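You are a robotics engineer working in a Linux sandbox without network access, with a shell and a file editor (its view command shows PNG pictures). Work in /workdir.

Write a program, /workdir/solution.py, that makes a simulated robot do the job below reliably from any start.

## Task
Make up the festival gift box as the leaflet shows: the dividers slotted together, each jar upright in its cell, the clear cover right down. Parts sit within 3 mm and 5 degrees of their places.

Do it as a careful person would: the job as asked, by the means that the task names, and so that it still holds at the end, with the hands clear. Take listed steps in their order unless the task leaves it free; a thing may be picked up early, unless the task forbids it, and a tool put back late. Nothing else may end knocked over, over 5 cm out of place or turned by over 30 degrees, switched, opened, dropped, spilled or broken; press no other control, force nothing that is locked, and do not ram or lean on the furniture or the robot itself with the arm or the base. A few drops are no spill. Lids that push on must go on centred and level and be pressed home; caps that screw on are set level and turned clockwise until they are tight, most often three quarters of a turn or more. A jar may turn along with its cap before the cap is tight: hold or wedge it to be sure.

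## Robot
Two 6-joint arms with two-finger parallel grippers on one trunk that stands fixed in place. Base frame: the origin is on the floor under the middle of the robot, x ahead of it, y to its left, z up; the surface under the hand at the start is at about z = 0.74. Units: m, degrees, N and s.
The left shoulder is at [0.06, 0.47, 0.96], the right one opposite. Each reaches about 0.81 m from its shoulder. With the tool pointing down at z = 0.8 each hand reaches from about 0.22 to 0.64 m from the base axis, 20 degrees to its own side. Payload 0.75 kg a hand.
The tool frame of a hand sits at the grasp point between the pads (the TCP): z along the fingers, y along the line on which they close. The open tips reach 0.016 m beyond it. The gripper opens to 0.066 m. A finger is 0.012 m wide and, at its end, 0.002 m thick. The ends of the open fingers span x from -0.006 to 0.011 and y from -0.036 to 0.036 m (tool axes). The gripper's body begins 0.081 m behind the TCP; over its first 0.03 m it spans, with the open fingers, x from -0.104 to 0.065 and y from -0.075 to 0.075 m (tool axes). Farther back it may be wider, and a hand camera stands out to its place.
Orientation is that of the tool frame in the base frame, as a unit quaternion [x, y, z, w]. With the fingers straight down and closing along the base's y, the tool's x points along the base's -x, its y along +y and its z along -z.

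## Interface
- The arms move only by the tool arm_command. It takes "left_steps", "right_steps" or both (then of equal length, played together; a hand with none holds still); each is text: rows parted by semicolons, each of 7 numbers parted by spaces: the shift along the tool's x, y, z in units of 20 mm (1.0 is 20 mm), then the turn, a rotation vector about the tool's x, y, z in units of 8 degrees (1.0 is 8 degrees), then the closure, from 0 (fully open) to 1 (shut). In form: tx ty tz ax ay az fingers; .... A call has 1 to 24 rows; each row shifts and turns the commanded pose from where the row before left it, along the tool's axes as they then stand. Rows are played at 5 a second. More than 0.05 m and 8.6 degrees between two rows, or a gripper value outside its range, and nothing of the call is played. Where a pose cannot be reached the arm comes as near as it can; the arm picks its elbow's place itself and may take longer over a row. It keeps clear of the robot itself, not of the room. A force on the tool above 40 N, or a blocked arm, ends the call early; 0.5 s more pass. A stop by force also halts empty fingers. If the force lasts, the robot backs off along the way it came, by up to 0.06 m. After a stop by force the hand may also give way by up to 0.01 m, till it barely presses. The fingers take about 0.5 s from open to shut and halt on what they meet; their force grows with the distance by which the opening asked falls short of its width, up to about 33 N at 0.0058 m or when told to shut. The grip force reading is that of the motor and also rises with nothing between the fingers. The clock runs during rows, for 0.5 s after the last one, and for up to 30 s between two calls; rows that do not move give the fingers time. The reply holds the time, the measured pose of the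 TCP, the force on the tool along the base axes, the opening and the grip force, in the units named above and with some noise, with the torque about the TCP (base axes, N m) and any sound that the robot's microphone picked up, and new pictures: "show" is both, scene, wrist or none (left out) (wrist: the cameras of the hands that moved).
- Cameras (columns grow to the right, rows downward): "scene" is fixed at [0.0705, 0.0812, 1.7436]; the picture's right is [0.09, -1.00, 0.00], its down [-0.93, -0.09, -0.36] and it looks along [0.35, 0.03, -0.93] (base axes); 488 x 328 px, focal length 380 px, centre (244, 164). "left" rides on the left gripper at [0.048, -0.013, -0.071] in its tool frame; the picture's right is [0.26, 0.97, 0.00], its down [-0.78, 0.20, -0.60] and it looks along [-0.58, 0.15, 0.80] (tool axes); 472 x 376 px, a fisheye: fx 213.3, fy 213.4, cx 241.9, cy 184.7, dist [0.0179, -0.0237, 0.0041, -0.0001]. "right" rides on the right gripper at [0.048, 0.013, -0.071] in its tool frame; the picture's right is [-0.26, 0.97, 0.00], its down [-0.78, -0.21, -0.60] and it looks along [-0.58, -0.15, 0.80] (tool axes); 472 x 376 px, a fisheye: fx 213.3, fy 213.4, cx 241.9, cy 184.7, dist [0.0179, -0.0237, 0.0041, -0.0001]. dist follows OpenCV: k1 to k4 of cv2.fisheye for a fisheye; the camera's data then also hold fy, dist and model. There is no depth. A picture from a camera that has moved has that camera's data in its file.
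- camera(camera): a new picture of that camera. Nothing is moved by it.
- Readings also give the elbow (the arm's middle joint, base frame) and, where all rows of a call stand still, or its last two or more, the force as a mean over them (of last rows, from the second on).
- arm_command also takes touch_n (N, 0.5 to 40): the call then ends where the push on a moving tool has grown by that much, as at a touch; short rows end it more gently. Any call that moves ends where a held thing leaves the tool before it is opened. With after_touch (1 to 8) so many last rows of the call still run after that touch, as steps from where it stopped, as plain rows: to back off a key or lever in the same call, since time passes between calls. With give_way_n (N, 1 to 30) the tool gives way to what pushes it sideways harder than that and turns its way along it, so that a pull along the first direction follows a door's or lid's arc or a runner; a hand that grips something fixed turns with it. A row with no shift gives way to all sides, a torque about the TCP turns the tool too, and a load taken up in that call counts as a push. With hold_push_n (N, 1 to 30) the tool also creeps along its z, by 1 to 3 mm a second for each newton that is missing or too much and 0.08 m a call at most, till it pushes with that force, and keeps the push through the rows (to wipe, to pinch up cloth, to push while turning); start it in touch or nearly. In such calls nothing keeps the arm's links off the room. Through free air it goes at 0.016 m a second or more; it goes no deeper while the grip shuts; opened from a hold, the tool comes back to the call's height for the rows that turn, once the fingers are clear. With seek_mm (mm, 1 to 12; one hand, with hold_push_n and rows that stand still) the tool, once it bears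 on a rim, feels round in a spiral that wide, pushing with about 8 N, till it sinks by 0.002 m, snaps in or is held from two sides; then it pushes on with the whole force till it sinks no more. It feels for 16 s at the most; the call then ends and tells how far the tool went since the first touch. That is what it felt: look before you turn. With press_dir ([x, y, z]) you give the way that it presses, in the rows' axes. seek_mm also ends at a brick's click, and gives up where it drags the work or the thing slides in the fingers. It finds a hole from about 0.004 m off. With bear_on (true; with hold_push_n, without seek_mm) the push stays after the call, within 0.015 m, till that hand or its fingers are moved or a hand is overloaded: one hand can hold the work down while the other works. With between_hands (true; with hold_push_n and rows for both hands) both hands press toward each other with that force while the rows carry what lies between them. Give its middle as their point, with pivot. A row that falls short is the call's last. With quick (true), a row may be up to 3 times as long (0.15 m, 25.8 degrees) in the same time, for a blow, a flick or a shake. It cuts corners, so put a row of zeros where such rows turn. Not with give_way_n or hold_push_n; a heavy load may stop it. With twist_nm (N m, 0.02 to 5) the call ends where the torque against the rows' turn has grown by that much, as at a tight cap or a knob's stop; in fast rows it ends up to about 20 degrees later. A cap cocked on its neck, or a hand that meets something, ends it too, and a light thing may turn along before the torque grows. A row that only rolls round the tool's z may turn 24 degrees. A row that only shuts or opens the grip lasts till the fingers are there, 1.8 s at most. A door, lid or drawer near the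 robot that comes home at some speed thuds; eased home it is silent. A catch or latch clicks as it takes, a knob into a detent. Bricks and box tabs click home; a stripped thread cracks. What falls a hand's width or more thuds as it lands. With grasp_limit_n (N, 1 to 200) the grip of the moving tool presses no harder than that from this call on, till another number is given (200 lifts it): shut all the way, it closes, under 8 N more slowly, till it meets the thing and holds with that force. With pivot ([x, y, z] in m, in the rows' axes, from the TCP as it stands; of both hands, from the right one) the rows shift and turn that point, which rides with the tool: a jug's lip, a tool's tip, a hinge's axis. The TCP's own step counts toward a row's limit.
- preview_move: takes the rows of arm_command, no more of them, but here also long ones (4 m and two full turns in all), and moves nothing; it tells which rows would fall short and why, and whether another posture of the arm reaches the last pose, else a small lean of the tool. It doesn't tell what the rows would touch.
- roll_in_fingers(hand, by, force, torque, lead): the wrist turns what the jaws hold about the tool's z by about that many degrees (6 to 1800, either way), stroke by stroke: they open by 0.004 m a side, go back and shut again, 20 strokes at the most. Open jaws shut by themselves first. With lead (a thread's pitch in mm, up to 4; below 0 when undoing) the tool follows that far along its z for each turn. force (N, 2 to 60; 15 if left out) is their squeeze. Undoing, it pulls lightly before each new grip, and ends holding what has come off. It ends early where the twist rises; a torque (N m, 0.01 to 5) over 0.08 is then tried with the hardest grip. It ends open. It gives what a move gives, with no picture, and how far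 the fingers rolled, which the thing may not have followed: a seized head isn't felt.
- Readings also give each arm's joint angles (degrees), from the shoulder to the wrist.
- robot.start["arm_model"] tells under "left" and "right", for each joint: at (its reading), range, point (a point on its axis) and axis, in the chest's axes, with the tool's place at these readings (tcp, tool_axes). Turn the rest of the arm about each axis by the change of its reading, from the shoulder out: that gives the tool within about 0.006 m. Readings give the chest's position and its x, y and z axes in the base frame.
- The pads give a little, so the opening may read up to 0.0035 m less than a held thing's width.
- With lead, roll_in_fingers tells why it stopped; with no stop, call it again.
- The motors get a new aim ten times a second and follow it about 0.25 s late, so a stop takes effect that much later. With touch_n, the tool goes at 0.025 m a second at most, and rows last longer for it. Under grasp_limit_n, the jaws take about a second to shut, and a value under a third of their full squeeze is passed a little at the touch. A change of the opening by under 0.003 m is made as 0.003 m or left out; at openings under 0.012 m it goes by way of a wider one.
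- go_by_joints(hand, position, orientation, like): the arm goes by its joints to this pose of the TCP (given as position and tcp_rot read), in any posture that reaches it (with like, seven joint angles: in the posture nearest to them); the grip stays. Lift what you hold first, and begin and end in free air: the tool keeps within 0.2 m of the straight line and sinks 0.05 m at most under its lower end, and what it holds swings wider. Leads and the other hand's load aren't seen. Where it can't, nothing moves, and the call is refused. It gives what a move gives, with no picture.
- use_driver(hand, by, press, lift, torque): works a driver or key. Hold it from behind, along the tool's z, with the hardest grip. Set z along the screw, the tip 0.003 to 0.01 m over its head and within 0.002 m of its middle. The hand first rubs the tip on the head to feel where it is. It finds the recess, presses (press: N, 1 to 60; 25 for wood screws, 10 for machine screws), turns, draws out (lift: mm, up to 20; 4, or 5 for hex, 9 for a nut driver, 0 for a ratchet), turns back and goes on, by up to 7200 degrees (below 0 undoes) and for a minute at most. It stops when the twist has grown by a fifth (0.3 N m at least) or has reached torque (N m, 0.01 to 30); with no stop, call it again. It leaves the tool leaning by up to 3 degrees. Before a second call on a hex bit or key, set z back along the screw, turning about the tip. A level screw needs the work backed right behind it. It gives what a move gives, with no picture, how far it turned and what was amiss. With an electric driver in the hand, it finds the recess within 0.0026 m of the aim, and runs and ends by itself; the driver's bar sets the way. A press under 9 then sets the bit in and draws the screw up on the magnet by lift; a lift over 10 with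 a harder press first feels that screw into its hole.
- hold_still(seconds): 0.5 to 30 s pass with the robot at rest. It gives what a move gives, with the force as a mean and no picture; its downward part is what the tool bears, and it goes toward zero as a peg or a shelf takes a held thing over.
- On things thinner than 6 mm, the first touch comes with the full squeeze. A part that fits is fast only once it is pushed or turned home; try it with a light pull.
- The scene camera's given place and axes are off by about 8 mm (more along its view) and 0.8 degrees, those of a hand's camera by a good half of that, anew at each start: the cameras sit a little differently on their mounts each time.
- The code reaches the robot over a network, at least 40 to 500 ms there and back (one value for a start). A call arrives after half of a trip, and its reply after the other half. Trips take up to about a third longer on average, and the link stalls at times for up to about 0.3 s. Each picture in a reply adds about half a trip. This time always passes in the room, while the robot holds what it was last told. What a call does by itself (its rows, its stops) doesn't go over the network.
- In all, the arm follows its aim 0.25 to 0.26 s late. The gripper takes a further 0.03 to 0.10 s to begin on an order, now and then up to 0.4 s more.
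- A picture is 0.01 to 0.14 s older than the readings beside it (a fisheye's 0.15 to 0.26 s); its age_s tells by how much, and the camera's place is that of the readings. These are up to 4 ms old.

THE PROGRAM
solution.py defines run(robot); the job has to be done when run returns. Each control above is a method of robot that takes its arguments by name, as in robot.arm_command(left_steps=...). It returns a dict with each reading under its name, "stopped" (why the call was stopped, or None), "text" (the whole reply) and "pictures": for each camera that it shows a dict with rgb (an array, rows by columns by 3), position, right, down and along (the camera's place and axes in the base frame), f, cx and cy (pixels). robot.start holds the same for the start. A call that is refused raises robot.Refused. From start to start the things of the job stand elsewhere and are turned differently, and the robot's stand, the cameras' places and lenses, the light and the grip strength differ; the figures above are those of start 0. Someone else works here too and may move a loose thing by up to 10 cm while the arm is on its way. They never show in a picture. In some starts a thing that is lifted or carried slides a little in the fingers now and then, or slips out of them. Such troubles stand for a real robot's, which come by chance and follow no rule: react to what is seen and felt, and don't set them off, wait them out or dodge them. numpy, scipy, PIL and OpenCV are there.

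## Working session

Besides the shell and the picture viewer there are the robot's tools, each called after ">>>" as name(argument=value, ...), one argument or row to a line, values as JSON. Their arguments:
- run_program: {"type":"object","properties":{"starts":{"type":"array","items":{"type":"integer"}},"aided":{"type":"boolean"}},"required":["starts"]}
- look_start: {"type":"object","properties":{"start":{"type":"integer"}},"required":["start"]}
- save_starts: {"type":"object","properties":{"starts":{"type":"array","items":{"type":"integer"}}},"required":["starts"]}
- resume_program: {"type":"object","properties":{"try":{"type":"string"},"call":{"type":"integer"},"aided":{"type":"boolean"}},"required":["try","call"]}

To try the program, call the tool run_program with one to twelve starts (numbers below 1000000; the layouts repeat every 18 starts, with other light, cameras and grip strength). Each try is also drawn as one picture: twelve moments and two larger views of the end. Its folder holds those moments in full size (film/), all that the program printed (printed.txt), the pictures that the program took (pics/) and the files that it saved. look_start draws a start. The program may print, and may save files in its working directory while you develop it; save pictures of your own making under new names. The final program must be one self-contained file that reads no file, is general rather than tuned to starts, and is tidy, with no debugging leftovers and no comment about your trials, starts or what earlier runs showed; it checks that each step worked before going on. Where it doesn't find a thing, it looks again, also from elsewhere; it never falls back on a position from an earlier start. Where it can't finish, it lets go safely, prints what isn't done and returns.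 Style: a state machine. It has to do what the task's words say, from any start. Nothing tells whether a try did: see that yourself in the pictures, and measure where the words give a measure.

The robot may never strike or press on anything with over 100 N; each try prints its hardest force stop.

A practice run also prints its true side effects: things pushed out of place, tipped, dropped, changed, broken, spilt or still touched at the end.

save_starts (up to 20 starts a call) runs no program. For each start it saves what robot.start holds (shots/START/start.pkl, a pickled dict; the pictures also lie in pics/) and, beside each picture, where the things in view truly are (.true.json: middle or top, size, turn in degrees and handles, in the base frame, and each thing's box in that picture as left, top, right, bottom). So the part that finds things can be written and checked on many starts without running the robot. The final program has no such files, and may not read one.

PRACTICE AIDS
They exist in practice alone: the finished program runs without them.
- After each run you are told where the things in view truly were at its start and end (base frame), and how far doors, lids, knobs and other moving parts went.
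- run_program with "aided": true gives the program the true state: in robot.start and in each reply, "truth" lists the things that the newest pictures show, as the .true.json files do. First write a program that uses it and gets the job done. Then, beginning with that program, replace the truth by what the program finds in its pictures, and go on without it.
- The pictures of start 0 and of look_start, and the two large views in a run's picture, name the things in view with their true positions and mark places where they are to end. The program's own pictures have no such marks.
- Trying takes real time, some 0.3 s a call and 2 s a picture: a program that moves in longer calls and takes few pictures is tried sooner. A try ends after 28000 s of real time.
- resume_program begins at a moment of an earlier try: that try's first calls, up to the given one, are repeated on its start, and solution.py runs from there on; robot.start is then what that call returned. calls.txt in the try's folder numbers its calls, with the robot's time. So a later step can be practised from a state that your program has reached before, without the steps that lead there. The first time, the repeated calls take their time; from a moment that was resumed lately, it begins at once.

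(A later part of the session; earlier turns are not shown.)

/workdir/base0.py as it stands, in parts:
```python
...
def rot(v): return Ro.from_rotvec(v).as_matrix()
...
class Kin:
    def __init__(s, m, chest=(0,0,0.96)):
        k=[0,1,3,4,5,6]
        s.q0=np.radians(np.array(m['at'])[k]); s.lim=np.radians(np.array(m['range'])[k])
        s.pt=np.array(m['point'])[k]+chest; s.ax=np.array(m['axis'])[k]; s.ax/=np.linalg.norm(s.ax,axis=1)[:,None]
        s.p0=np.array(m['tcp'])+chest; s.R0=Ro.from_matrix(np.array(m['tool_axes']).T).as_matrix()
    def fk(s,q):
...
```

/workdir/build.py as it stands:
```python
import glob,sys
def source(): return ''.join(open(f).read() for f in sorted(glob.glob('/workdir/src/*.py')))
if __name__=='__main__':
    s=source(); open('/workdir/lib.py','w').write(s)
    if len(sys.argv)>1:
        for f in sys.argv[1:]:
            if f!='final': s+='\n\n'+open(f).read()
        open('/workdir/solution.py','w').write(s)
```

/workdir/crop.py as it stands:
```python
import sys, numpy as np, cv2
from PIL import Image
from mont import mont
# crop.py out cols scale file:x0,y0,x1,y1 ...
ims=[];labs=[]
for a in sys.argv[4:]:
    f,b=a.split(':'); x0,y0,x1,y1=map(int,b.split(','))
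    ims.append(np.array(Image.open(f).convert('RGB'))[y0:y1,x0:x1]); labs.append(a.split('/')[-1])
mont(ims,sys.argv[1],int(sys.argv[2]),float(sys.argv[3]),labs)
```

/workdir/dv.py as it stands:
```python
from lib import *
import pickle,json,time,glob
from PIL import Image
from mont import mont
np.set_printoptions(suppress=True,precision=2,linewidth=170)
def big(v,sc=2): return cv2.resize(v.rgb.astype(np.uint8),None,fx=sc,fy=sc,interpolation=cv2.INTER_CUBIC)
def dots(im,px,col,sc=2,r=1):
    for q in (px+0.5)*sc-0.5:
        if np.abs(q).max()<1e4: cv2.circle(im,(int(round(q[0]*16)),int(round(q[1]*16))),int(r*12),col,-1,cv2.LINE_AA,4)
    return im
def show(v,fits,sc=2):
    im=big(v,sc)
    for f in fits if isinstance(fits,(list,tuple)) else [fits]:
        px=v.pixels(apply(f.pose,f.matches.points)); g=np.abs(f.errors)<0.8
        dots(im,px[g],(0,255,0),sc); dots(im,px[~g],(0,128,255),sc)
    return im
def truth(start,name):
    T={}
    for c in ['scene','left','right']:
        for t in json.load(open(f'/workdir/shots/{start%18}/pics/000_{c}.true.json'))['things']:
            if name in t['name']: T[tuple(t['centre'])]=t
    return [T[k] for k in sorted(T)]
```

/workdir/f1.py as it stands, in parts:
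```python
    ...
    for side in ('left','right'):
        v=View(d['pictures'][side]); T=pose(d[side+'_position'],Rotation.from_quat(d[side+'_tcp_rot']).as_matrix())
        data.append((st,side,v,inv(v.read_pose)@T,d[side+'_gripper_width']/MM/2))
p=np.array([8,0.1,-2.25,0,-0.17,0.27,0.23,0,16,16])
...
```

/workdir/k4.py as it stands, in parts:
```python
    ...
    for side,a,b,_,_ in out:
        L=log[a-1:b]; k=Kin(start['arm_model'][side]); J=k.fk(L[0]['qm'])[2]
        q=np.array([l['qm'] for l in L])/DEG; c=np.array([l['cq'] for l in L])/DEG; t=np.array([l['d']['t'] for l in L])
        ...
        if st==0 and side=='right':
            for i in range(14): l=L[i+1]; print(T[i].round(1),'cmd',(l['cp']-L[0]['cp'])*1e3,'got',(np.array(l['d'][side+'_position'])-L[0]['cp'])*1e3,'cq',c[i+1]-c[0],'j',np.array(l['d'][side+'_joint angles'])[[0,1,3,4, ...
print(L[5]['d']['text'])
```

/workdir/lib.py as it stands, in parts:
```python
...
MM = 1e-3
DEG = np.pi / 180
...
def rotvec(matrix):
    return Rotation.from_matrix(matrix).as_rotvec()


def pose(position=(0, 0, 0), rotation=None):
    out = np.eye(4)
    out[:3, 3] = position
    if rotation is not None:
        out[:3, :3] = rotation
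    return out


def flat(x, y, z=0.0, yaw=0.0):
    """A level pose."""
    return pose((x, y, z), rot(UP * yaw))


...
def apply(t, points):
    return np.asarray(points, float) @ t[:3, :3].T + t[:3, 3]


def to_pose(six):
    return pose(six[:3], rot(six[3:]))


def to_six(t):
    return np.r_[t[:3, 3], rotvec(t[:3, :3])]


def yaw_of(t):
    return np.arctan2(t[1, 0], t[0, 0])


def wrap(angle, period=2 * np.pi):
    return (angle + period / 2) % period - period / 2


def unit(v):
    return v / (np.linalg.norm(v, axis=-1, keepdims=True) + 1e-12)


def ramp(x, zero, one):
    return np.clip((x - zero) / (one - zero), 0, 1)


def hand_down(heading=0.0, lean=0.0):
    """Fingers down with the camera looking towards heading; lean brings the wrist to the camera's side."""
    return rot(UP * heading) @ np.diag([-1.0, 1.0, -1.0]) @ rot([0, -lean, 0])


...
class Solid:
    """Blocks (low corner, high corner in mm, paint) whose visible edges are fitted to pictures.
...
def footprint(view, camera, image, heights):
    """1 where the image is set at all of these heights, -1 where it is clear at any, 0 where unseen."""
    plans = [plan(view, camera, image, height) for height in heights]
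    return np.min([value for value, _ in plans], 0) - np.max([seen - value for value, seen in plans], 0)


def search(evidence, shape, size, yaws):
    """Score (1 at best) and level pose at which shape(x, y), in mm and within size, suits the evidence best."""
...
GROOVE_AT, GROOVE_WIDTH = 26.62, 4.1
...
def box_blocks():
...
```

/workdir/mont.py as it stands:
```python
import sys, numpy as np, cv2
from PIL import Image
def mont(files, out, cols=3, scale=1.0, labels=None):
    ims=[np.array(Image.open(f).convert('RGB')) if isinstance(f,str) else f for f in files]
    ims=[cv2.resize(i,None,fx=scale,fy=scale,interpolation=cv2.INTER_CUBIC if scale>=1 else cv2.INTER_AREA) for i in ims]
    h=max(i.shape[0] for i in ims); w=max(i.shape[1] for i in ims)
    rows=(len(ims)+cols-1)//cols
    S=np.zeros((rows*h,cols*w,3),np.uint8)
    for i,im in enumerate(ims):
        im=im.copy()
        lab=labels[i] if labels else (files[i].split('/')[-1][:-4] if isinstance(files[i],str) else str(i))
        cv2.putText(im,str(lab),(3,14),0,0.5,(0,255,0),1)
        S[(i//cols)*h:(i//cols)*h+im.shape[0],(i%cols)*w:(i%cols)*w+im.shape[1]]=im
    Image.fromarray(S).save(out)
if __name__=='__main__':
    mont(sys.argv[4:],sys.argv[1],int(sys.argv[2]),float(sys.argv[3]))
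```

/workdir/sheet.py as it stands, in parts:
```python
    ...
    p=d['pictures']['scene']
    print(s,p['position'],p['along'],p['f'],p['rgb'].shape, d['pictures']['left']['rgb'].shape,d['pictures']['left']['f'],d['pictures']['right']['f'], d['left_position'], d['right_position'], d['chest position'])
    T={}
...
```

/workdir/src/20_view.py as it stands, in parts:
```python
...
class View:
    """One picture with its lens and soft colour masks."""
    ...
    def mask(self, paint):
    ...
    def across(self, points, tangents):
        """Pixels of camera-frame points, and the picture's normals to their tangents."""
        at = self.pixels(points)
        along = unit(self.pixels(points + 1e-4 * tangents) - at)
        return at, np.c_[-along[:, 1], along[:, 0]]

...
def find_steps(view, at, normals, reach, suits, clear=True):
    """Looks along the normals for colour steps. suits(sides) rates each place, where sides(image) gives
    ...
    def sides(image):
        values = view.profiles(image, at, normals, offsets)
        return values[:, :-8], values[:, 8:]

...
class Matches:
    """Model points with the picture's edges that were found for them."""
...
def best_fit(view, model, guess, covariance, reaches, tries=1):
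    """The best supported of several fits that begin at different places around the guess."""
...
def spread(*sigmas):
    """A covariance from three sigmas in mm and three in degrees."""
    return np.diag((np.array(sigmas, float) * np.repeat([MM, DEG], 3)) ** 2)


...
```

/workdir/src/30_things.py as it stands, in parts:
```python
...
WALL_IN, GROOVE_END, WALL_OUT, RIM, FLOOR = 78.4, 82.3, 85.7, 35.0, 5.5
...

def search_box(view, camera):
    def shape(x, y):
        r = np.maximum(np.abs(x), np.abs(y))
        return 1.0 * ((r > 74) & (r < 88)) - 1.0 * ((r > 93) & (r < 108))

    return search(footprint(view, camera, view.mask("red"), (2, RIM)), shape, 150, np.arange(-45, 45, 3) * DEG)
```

View /workdir/v/a.png

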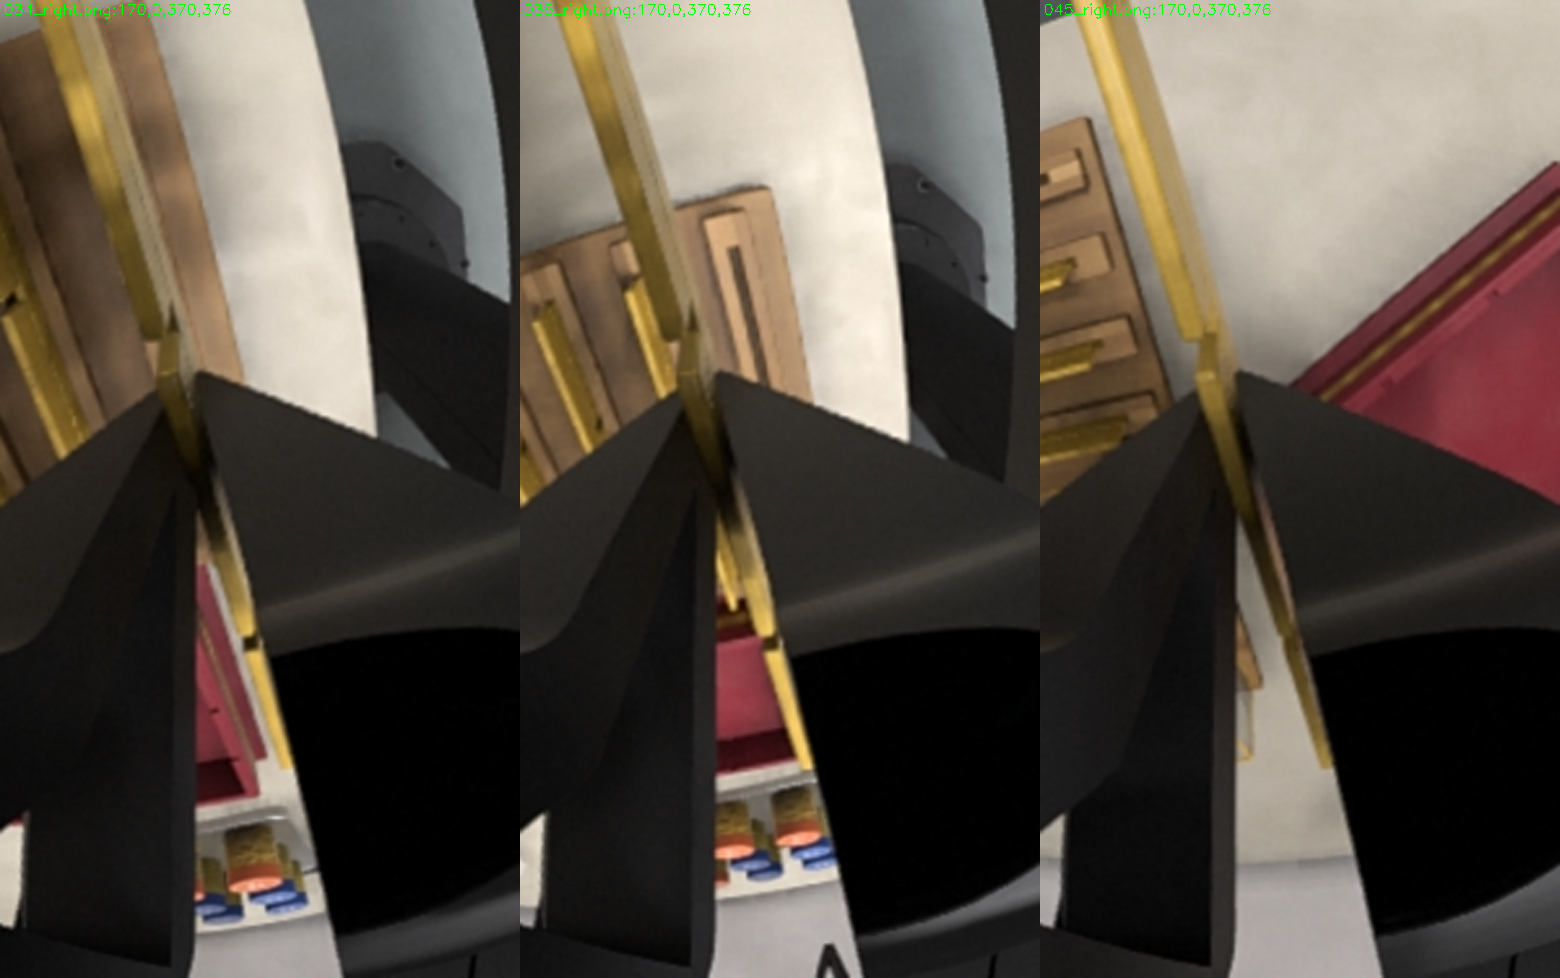

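View /workdir/v/b.png

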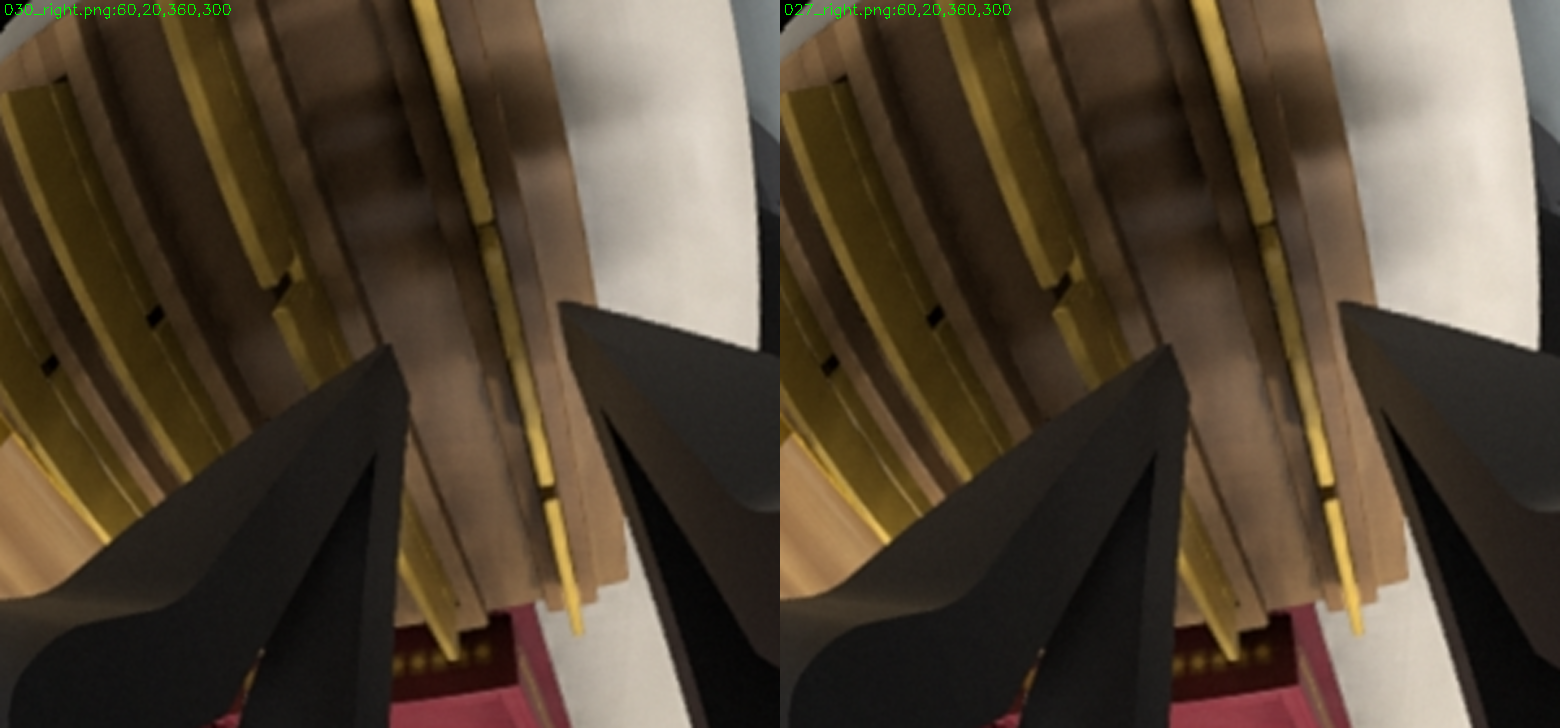

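```bash
cd /workdir; cat > src/40_arm.py <<'E'


# ---------------------------------------------------------------- the arms

OPEN = 66.0
REACH = 0.580
JOINTS = [0, 1, 3, 4, 5, 6]
MASSES = np.array([0.8, 0.9, 0.9])
DEAD_BAND = np.array([0.17, 1.15, 0.48, 0.14, 0.19, 0.28]) * DEG


class Trouble(Exception):
    """A step did not work."""


class Arm:
    """One arm: its kinematics, its readings, and moves that make up for the joints' friction.

    `errors` (joint offsets, sag under load, camera mount) turn read poses into true ones; the Scene learns them."""

    ERROR_SIGMAS = np.r_[np.array([1.0, 1.0, 1.0, 2.5, 2.5, 2.5]) * DEG, np.array([0.1, 0.1, 0.3]) * DEG,
                         np.array([4, 4, 7]) * MM, np.full(3, 0.5 * DEG)]

    def __init__(self, robot, side):
        self.robot, self.side = robot, side
        start, model = robot.start, robot.start["arm_model"][side]
        chest = pose(start["chest position"], np.array(start["chest axes"]).T)
        self.zero = np.radians(model["at"])[JOINTS]
        self.limits = np.radians(model["range"])[JOINTS]
        self.points = apply(chest, np.array(model["point"])[JOINTS])
        self.axes = unit(np.array(model["axis"])[JOINTS] @ chest[:3, :3].T)
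        self.tip = chest @ pose(model["tcp"], Rotation.from_matrix(np.array(model["tool_axes"]).T).as_matrix())
        self.shoulder = self.points[1]
        self.errors = np.zeros(len(self.ERROR_SIGMAS))
        self.white = None
        view = View(start["pictures"][side])
        self.mount = inv(self.read_pose(start)) @ view.read_pose
        self.take(start)
        self.command, self.opening = self.read_pose(start), OPEN
        # Per joint: where the dead band of (command - angle) is centred, its half width, and their covariance.
        self.band = np.c_[np.zeros(6), DEAD_BAND]
        self.band_cov = np.array([np.diag([0.4 * DEG, 0.3 * width]) ** 2 for width in DEAD_BAND])

    # ---- kinematics

    def chain(self, q):
        """The tool's pose, its Jacobian and the joints' gravity torques."""
        turn, shift, axes, points = np.eye(3), np.zeros(3), [], []
        for axis, point, angle in zip(self.axes, self.points, q - self.zero):
            axes.append(turn @ axis)
            points.append(turn @ point + shift)
            turn = turn @ rot(axis * angle)
            shift = points[-1] - turn @ point
        tool, axes, points = pose(shift, turn) @ self.tip, np.array(axes), np.array(points)
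        centres = (points[[1, 2, 4]] + [points[2], points[4], tool[:3, 3]]) / 2
        levers = centres[None] - points[:, None]
        moments = (axes[:, 1, None] * levers[..., 0] - axes[:, 0, None] * levers[..., 1]) * 9.81 * MASSES
        torques = (moments * (np.arange(6)[:, None] < [2, 4, 6])).sum(1)
        return tool, np.vstack([np.cross(axes, tool[:3, 3] - points).T, axes.T]), torques

    def solve(self, target, q):
        scale = np.repeat([1, 0.2], 3)
        for _ in range(40):
            tool, jacobian, _ = self.chain(q)
            error = np.r_[target[:3, 3] - tool[:3, 3], rotvec(target[:3, :3] @ tool[:3, :3].T)] * scale
            if np.linalg.norm(error) < 1e-6:
                return q
            jacobian = jacobian * scale[:, None]
            step = np.linalg.solve(jacobian.T @ jacobian + 1e-6 * np.eye(6), jacobian.T @ error)
            q = q + step * min(1, 0.3 / np.abs(step).max())
        raise Trouble(f"the {self.side} arm cannot reach there")

    def bend(self, q, errors):
        """True less read joint angles."""
        bend = errors[:6].copy()
        bend[[1, 2, 4]] += errors[6:9] * self.chain(q)[2][[1, 2, 4]]
        return bend

    def tool(self, q=None, errors=None):
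        q, errors = self.q if q is None else q, self.errors if errors is None else errors
        return self.chain(q + self.bend(q, errors))[0]

    def lens(self, errors=None):
        """The camera's pose in the tool's frame."""
        return self.mount @ to_pose((self.errors if errors is None else errors)[9:])

    def joints_for(self, target, q):
        """The readings at which the tool is truly at the target."""
        true = self.solve(target, q + self.bend(q, self.errors))
        q = true - self.bend(true, self.errors)
        if ((q < self.limits[:, 0]) | (q > self.limits[:, 1])).any():
            raise Trouble(f"the {self.side} arm's joints cannot go there")
        return q

    def stretch(self, target):
        return np.linalg.norm(apply(target, [0, 0, -0.2]) - self.shoulder)

    def azimuth(self, position):
        return np.arctan2(position[1] - self.shoulder[1], position[0] - self.shoulder[0])

    def lean_for(self, position, heading, least=0.0):
        """The least lean with which the hand reaches the position."""
        leans = np.arange(least, 45 * DEG, DEG)
        stretches = np.array([self.stretch(pose(position, hand_down(heading, lean))) for lean in leans])
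        return leans[np.argmax(stretches <= max(REACH, stretches.min()))]

    def down_at(self, position, heading=None, least=0.0):
        heading = self.azimuth(position) if heading is None else heading
        return pose(position, hand_down(heading, self.lean_for(position, heading, least)))

    # ---- readings

    def read_pose(self, reply):
        return pose(reply[self.side + "_position"], Rotation.from_quat(reply[self.side + "_tcp_rot"]).as_matrix())

    def take(self, reply):
        self.q = self.solve(self.read_pose(reply), np.radians(reply[self.side + "_joint angles"])[JOINTS])
        self.width = reply[self.side + "_gripper_width"] / MM
        self.stopped = reply.get("stopped")

    def view(self, reply=None):
        """A new picture from the hand's camera, or the one in the reply."""
        reply = reply or self.robot.camera(camera=self.side)
        self.take(reply)
        view = View(reply["pictures"][self.side], self.white)
        view.arm, view.q, view.opening = self, self.solve(view.read_pose @ inv(self.mount), self.q), self.width
        self.white = view.white
        return view

    # ---- moves

    def slack(self, q, direction):
        """What the command must lead the joints by to move them in these directions (-1 to 1)."""
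        extra = np.array([0, 0.16 * DEG * (self.chain(q)[2][1] - 8), 0, 0, 0, 0])
        return self.band[:, 0] - extra + direction * np.maximum(self.band[:, 1] + extra, 0)

    def learn(self, direction, shortfall):
        """A Kalman step for each joint's dead band."""
        for j in np.nonzero(np.abs(direction) > 0.99)[0]:
            h = np.array([1.0, direction[j]])
            gain = self.band_cov[j] @ h / (h @ self.band_cov[j] @ h + (0.12 * DEG) ** 2)
            self.band[j] += gain * np.clip(shortfall[j], -2 * DEG, 2 * DEG)
            self.band_cov[j] -= np.outer(gain, h @ self.band_cov[j])

    def play(self, commands, **options):
        """Sends joint commands as rows."""
        for first in range(0, len(commands), 24):
            rows = []
            for q in commands[first:first + 24]:
                target = self.chain(q)[0]
                row = (to_six(inv(self.command) @ target) / np.repeat([0.02, 8 * DEG], 3)).round(5)
                self.command = self.command @ to_pose(row * np.repeat([0.02, 8 * DEG], 3))
                rows.append(" ".join(f"{value:.5f}" for value in np.r_[row, 1 - self.opening / OPEN]))
            reply = self.robot.arm_command(**{self.side + "_steps": "; ".join(rows)}, **options)
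            self.take(reply)
            if self.stopped:
                self.command = self.read_pose(reply)
                self.band_cov[:, 0, 0] += DEAD_BAND ** 2
                raise Trouble(f"the {self.side} arm was stopped: {self.stopped}")

    def move(self, *targets, step=30.0, free=True):
        """Straight through true poses, at most `step` mm a row. In free air the arm learns its friction."""
        path, directions, start = [self.q], [], self.tool()
        for target in targets:
            shift, turn = target[:3, 3] - start[:3, 3], rotvec(start[:3, :3].T @ target[:3, :3])
            count = int(np.ceil(1.5 * max(np.linalg.norm(shift) / (step * MM),
                                          np.linalg.norm(turn) / (min(step / 4, 6.5) * DEG), 0.1)))
            shares = np.linspace(0, 1, count + 1)
            shares = shares * shares * (3 - 2 * shares)
            for share, part in zip(shares[1:], np.diff(shares)):
                path.append(self.joints_for(pose(start[:3, 3] + shift * share, start[:3, :3] @ rot(turn * share)),
                                            path[-1]))
                directions.append(np.clip((path[-1] - path[-2]) / part / (0.07 * DEG), -1, 1))
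            start = target
        commands = [q + self.slack(q, direction) for q, direction in zip(path, [0.8 * directions[0]] + directions)]
        self.band_cov[:, 0, 0] += (0.03 * DEG) ** 2 + (0.008 * np.abs(np.diff(path, axis=0)).sum()) ** 2 / 4
        self.band_cov[:, 1, 1] += (0.02 * DEAD_BAND) ** 2
        self.play(commands + [commands[-1]] * 2 + [path[-1] + self.slack(path[-1], 0)])
        if free:
            self.learn(directions[-1], path[-1] - self.q)

    def miss(self, target):
        """How far (mm) the tool, or what lies within a hand's width of it, is off the target."""
        six = to_six(inv(target) @ self.tool())
        return np.hypot(np.linalg.norm(six[:3]), 0.06 * np.linalg.norm(six[3:])) / MM

    def reach(self, *targets, within=1.0, step=30.0):
        self.move(*targets, step=step)
        for _ in range(4):
            if self.miss(targets[-1]) < within:
                break
            self.move(targets[-1], step=10)

    def grip(self, opening, **options):
        self.opening = opening
        self.play([self.q + self.slack(self.q, 0)] * 4, **options)
E
cat > src/50_scene.py <<'E'


# ---------------------------------------------------------------- what is known of the scene

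def camera_of(view, errors=None):
    return view.arm.tool(view.q, errors) @ view.arm.lens(errors)


def reaches_for(view, guess, covariance, size):
    """Shrinking search widths (pixels) for a model of that size (mm) with that uncertainty."""
    sigmas = np.sqrt(np.diag(covariance))
    doubt = (sigmas[:3].max() + 0.5 * size * MM * sigmas[3:].max()) * view.focal[0] / np.linalg.norm(guess[:3, 3])
    return [reach for reach in (30, 24, 18, 12, 8, 5) if reach < 2.5 * doubt] + [4, 3, 2, 2]


class Scene:
    """One Kalman filter for the errors of both arms and the level poses of the landmarks."""

    SLOP = spread(0.6, 0.6, 0.6, 0.2, 0.2, 0.2)

    def __init__(self, arms, landmarks):
        count = len(Arm.ERROR_SIGMAS)
        self.slots = {arm: np.arange(count) + k * count for k, arm in enumerate(arms)}
        self.slots.update({name: np.arange(3) + len(arms) * count + 3 * k for k, name in enumerate(landmarks)})
        self.state = np.zeros(len(arms) * count + 3 * len(landmarks))
        self.cov = np.diag(np.r_[np.tile(Arm.ERROR_SIGMAS, len(arms)), np.ones(3 * len(landmarks))] ** 2)
        self.found = set()

    def where(self, name, state=None):
        x, y, yaw = (self.state if state is None else state)[self.slots[name]]
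        return flat(x, y, TABLE_Z, yaw)

    def put(self, name, place, doubt=15.0):
        """Starts a landmark anew, within about that many mm."""
        slot = self.slots[name]
        self.state[slot] = place[0, 3], place[1, 3], yaw_of(place)
        self.cov[slot], self.cov[:, slot] = 0, 0
        self.found.add(name)
        self.loosen(name, doubt)

    def loosen(self, name, doubt):
        """The landmark may have been nudged by about that many mm."""
        slot = self.slots[name]
        self.cov[slot, slot] += (doubt * MM * np.array([1, 1, 5])) ** 2

    def slopes(self, predict, slots, state):
        back, out = inv(predict(state)), np.zeros((6, len(state)))
        for k in slots:
            out[:, k] = to_six(back @ predict(state + 1e-6 * (np.arange(len(state)) == k))) / 1e-6
        return out

    def absorb(self, arm, predict, slots, fit):
        noise = np.linalg.inv(fit.info + 1e-3 * np.eye(6)) + self.SLOP
        state = self.state
        for _ in range(2):
            h = self.slopes(predict, slots, state)
            gain = self.cov @ h.T @ np.linalg.inv(h @ self.cov @ h.T + noise)
            state = self.state + gain @ (to_six(inv(predict(state)) @ fit.pose) + h @ (state - self.state))
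        self.state, self.cov = state, self.cov - gain @ h @ self.cov
        self.cov = (self.cov + self.cov.T) / 2
        self.cov[self.slots[arm], self.slots[arm]] += (0.015 * Arm.ERROR_SIGMAS) ** 2 * (np.arange(15) < 6)
        for each in self.slots:
            if isinstance(each, Arm):
                each.errors = self.state[self.slots[each]]

    def measure(self, view, model, predict, slots, least, size, tries=1):
        """Fits the model where it is predicted; a fit that at least that share of its edges bear out is taken in."""
        h = self.slopes(predict, slots, self.state)
        guess, covariance = predict(self.state), h @ self.cov @ h.T + 4 * self.SLOP
        reaches = reaches_for(view, guess, covariance, size)
        fit = best_fit(view, model, guess, covariance, reaches, tries if len(reaches) > 5 else 1)
        note("measure", view, fit)
        if fit.share < least or fit.support < 40 or fit.surprise > 40:
            return None
        self.absorb(view.arm, predict, slots, fit)
        return fit

    def measure_fingers(self, view):
        arm = view.arm
        return self.measure(view, Fingers(view.opening), lambda state: inv(arm.lens(state[self.slots[arm]])),
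                            self.slots[arm][9:], 0.6, 30, tries=3)

    def sight(self, view, name, model, finder, least):
        """The landmark's pose as this picture shows it, or None. It is searched for if it is not where it was."""
        slot = self.slots[view.arm]

        def measure():
            return self.measure(view, model, lambda state: inv(camera_of(view, state[slot])) @ self.where(name, state),
                                np.r_[slot, self.slots[name]], least, 100, tries=4)

        fit = measure() if name in self.found else None
        if fit is None:
            kept = self.state.copy(), self.cov.copy(), set(self.found)
            place = finder(view, camera_of(view), self.where(name) if name in self.found else None)
            if place is not None:
                self.put(name, place)
                fit = measure()
            if fit is None:
                self.state, self.cov, self.found = kept
                return None
        return camera_of(view) @ fit.pose
E
python3 - <<'E'
s=open('/workdir/src/30_things.py').read()
s=s[:s.index("def search_box")]
s+='''def search_box(view, camera, before=None):
    """The box's rough pose, turned by quarters to be nearest to the one before."""
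    def shape(x, y):
        r = np.maximum(np.abs(x), np.abs(y))
        return 1.0 * ((r > 74) & (r < 88)) - 1.0 * ((r > 93) & (r < 108))

    score, place = search(footprint(view, camera, view.mask("red"), (2, RIM)), shape, 150, np.arange(-45, 45, 3) * DEG)
    if score < 0.3:
        return None
    yaw = 0.0 if before is None else yaw_of(before)
    return flat(*place[:3, 3], yaw + wrap(yaw_of(place) - yaw, 90 * DEG))


class Fingers:
    """The outlines of the two fingertips in the tool's frame."""

    OUTLINE = np.array([(14.7, 12.6, -13.6), (8.4, 0.3, 16.4), (-1.4, -0.1, 15.5), (-11.6, 2.6, -14.5)])

    def __init__(self, opening):
        points, tangents = [], []
        for side in (1, -1):
            corners = (self.OUTLINE + [0, opening / 2, 0]) * [1, side, 1] * MM
            for a, b, count in zip(corners, corners[1:], (14, 6, 14)):
                points += list(np.linspace(a, b, count + 2)[1:-1])
                tangents += [unit(b - a) * side] * count
        self.points, self.tangents = np.array(points), np.array(tangents)

    def match(self, view, t, reach):
        def suits(sides):
            before, behind = sides(view.open)
            return ramp(behind - before, 0.2, 0.7)

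        at, normals = view.across(apply(t, self.points), self.tangents @ t[:3, :3].T)
        matches = Matches(view, self.points, at, normals, find_steps(view, at, normals, reach, suits, clear=False))
        matches.expected = len(at)
        return matches
'''
open('/workdir/src/30_things.py','w').write(s)
E
cat > dbg.py <<'E'


NOTES = []
def note(*a):
    pass
E
python3 crop.py v/a.png 2 4 runs/003_start0/pics/012_right.png:30,80,230,330 runs/003_start0/pics/015_right.png:200,60,400,310
```

```text
(no output)
```

View /workdir/v/a.png

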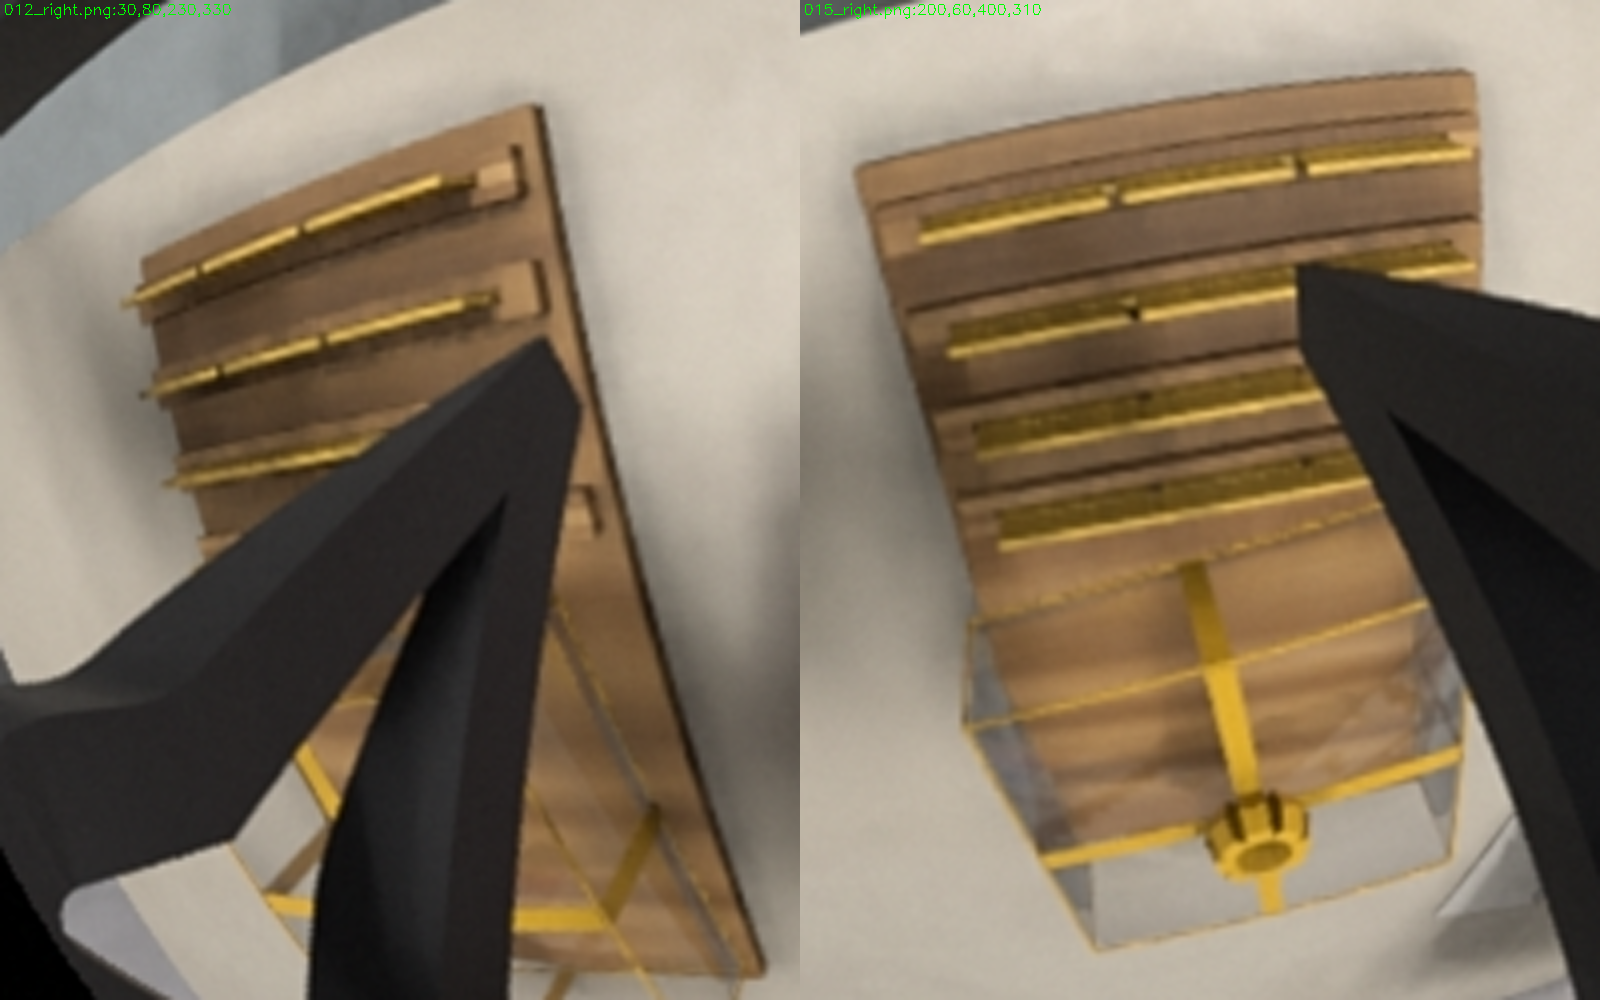

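```bash
cd /workdir; cat >> src/30_things.py <<'E'


LENGTH, THICKNESS, HEIGHT, SLOT_WIDTH = 163.0, 3.0, 28.0, 4.6
BOARD_HALF, BOARD_TOP, RAIL_TOP = np.array([170.0, 100.0]), 10.0, 19.0
RACK = (-150.0, -115.0, -80.0, -45.0)


def divider_blocks(slots_up):
    """A divider lies along its x; its origin is the middle of its lower edge."""
    a, b, t = GROOVE_AT - SLOT_WIDTH / 2, GROOVE_AT + SLOT_WIDTH / 2, THICKNESS / 2
    whole, cut = ((0, HEIGHT / 2), (HEIGHT / 2, HEIGHT))[::1 if slots_up else -1]
    spans = [(-LENGTH / 2, LENGTH / 2, whole), (-LENGTH / 2, -b, cut), (-a, a, cut), (b, LENGTH / 2, cut)]
    return [((x0, -t, z0), (x1, t, z1), "gold") for x0, x1, (z0, z1) in spans]


def board_blocks(racked):
    """The board with the dividers that stand in those places of its rack."""
    blocks = [((*-BOARD_HALF, 0), (*BOARD_HALF, BOARD_TOP), "wood")]
    for k in racked:
        blocks.append(((RACK[k] - THICKNESS / 2, -LENGTH / 2, RAIL_TOP),
                       (RACK[k] + THICKNESS / 2, LENGTH / 2, BOARD_TOP + HEIGHT), "gold"))
    return blocks


def search_board(view, camera, before=None):
    def shape(x, y):
        r = np.maximum(np.abs(x) - BOARD_HALF[0], np.abs(y) - BOARD_HALF[1])
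        return 1.0 * ((r > -30) & (r < -2)) - 1.0 * ((r > 4) & (r < 24))

    evidence = footprint(view, camera, np.maximum(view.mask("wood"), view.mask("gold")), (2, BOARD_TOP))
    score, place = search(evidence, shape, 230, np.arange(-44, 45, 2) * DEG)
    return place if score > 0.3 else None
E
cat >> dv.py <<'E'
class Fake:
    def __init__(s,start): s.start=start
def load(st): return pickle.load(open(f'/workdir/shots/{st}/start.pkl','rb'))
import lib
NOTES=[]
lib.note=lambda *a: NOTES.append(a)
U6=np.repeat([MM,DEG],3)
def xyy(t): return np.r_[t[:3,3]/MM,yaw_of(t)/DEG].round(1)
def tpose(st,name,k=0):
    t=truth(st,name)[k]; return flat(*t['centre'][:2],0.74,t['yaw']*DEG)
E
python3 build.py; cat > t1.py <<'E'
from dv import *
box=Solid(box_blocks()); board=Solid(board_blocks(range(4))); ims=[]
for st in range(18):
    d=load(st); r=Fake(d); L,R=Arm(r,'left'),Arm(r,'right'); S=Scene([L,R],['box','board']); t0=time.time()
    out=[]
    for A in (R,L):
        v=A.view(d); f=S.measure_fingers(v); out.append(NOTES[-1][2].share)
        p=S.sight(v,'box',box,search_box,0.5); out.append(NOTES[-1][2].share if p is not None else -NOTES[-1][2].share)
        if A is R:
            p=S.sight(v,'board',board,search_board,0.3); out.append(NOTES[-1][2].share if p is not None else -NOTES[-1][2].share)
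            if st%3==0: ims.append(show(v,NOTES[-1][2])[:500,50:600])
    D=truth(st,'divider'); D=[t for t in D if t['name']=='card divider'][0]
    print(st,np.array(out),xyy(S.where('box'))-xyy(tpose(st,'gift box')),apply(S.where('board'),[-0.15,0,0.024])*1e3-np.array(D['centre'])*1e3,round(yaw_of(S.where('board'))/DEG-D['yaw']-90,1),round(time.time()-t0,1))
mont(ims,'v/a.png',3,1)
E
python3 t1.py
```

```text
0 [0.97 0.88 0.84 0.94 0.79] [-8.6 -0.8  0.  89. ] [-11.92   1.06   0.  ] -1.0 1.7
1 [0.97 0.85 0.71 0.98 0.8 ] [ 0.   2.7  0.  90.1] [0.12 1.67 0.  ] 0.8 1.7
2 [0.91 0.87 0.89 0.95 0.81] [-2.4  1.4  0.  -0.3] [-3.69  1.75  0.  ] -0.4 1.6
3 [0.98 0.9  0.76 0.99 0.8 ] [-4.7  0.1  0.  90.9] [ 1.35 -5.7   0.  ] 1.2 1.7
4 [0.95 0.91 0.86 0.99 0.78] [ -2.9  -1.3   0.  179.7] [-1.25 -0.86  0.  ] -0.3 1.6
5 [0.96 0.75 0.73 0.9  0.69] [-4.4 -4.1  0.  -1.3] [-9.77  2.83  0.  ] -1.8 1.6
6 [0.92 0.88 0.69 0.96 0.83] [-1.1  0.1  0.   1.1] [ 3.24 -5.28  0.  ] 0.6 1.7
7 [0.96 0.9  0.82 0.99 0.76] [ 2.6  0.8  0.  91. ] [ 5.87 -3.2   0.  ] 0.4 1.7
8 [0.96 0.73 0.73 0.97 0.84] [-3.1 -2.3  0.  -0.7] [-5.57  0.87  0.  ] -0.0 1.6
9 [0.9  0.74 0.68 0.98 0.84] [-0.5 -7.4  0.  89.8] [-3.99 -6.6   0.  ] -0.7 1.7
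10 [0.87 0.85 0.79 0.97 0.74] [-9.   1.9  0.  89.7] [-7.64  1.84  0.  ] 0.2 1.6
11 [0.94 0.73 0.69 0.98 0.71] [-5.5 -1.3  0.  89. ] [-8.3   2.29  0.  ] -0.8 1.7
12 [0.96 0.78 0.82 0.98 0.74] [ 2.5 -0.3  0.  90.2] [ 5.23 -2.21  0.  ] 0.5 1.8
13 [0.97 0.92 0.87 0.97 0.78] [ 1.3  1.9  0.  89.5] [-0.37  4.61  0.  ] -0.2 1.7
14 [0.92 0.69 0.7  0.99 0.82] [ 0.   0.7  0.  90.2] [ 3.71 -0.75  0.  ] 1.1 1.7
15 [0.91 0.76 0.72 0.9  0.78] [-1.8  1.   0.  89.1] [-7.59  4.93  0.  ] -1.0 1.8
16 [0.98 0.89 0.76 0.96 0.71] [-2.8 -0.5  0.   0.7] [ 1.82 -4.47  0.  ] 0.4 1.9
17 [0.98 0.83 0.79 0.92 0.82] [-0.5  3.7  0.   2. ] [ 8.2  -2.11  0.  ] 2.1 1.8
```

View /workdir/v/a.png

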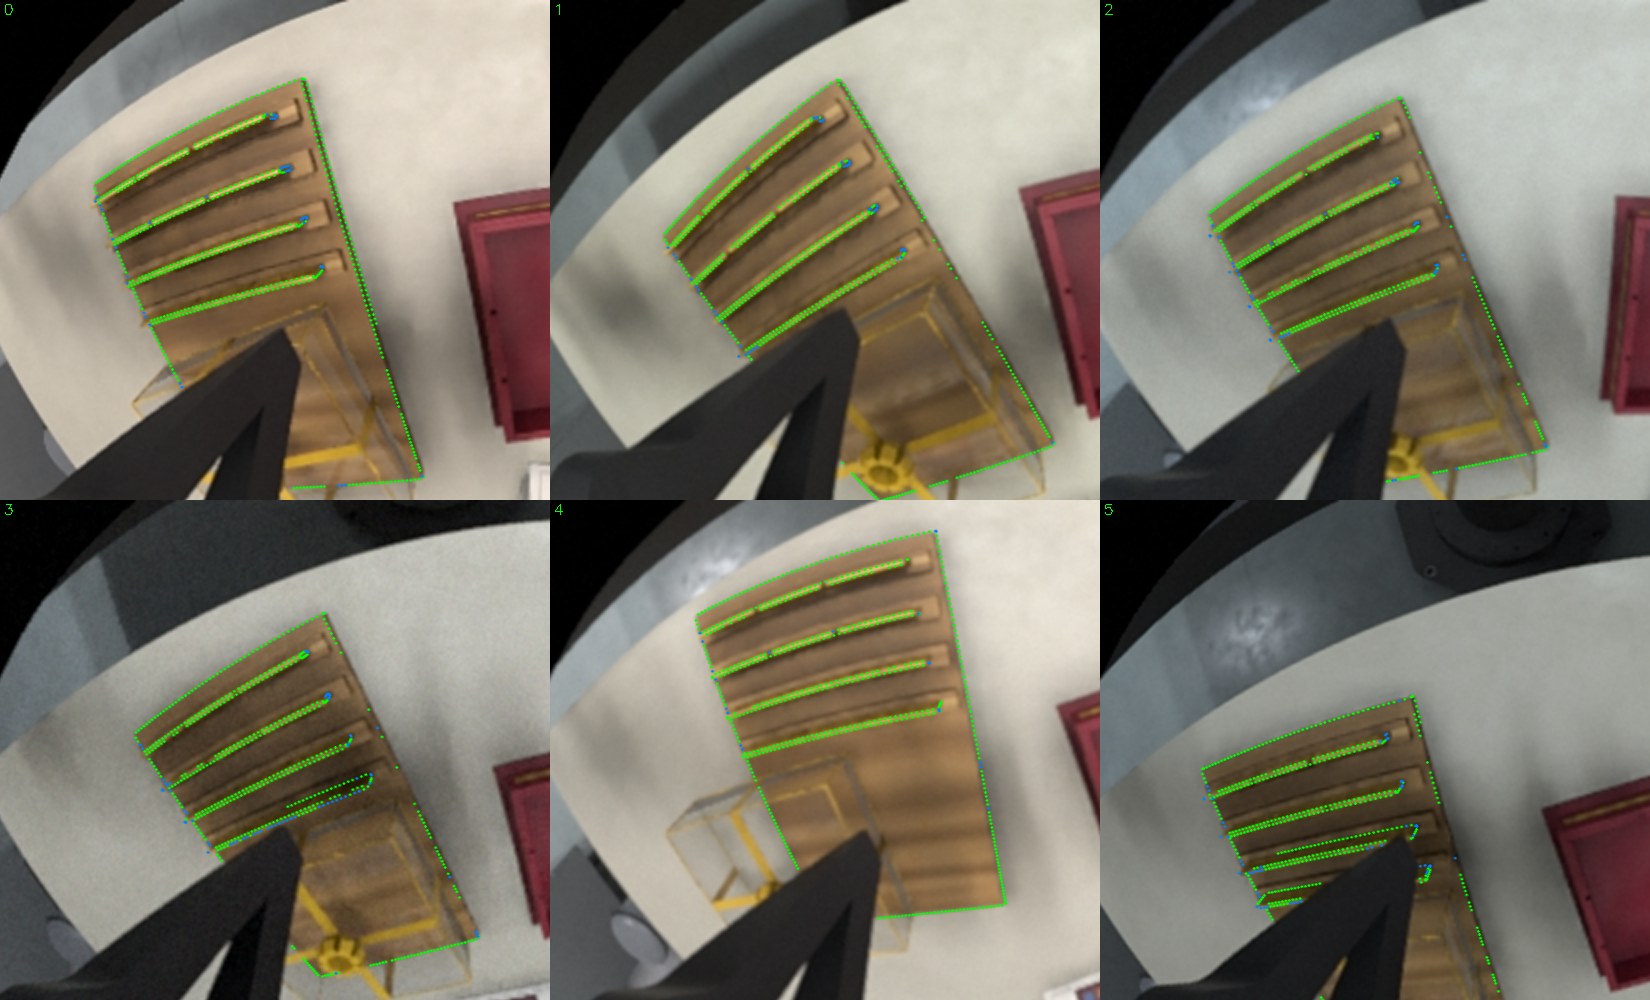

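```bash
cd /workdir; python3 crop.py v/a.png 1 4 runs/003_start0/pics/002_left.png:90,10,440,250; python3 mont.py v/b.png 2 1.65 runs/003_start0/pics/019_right.png runs/003_start0/pics/020_right.png runs/003_start0/pics/022_right.png runs/003_start0/pics/023_right.png
```

```text
(no output)
```

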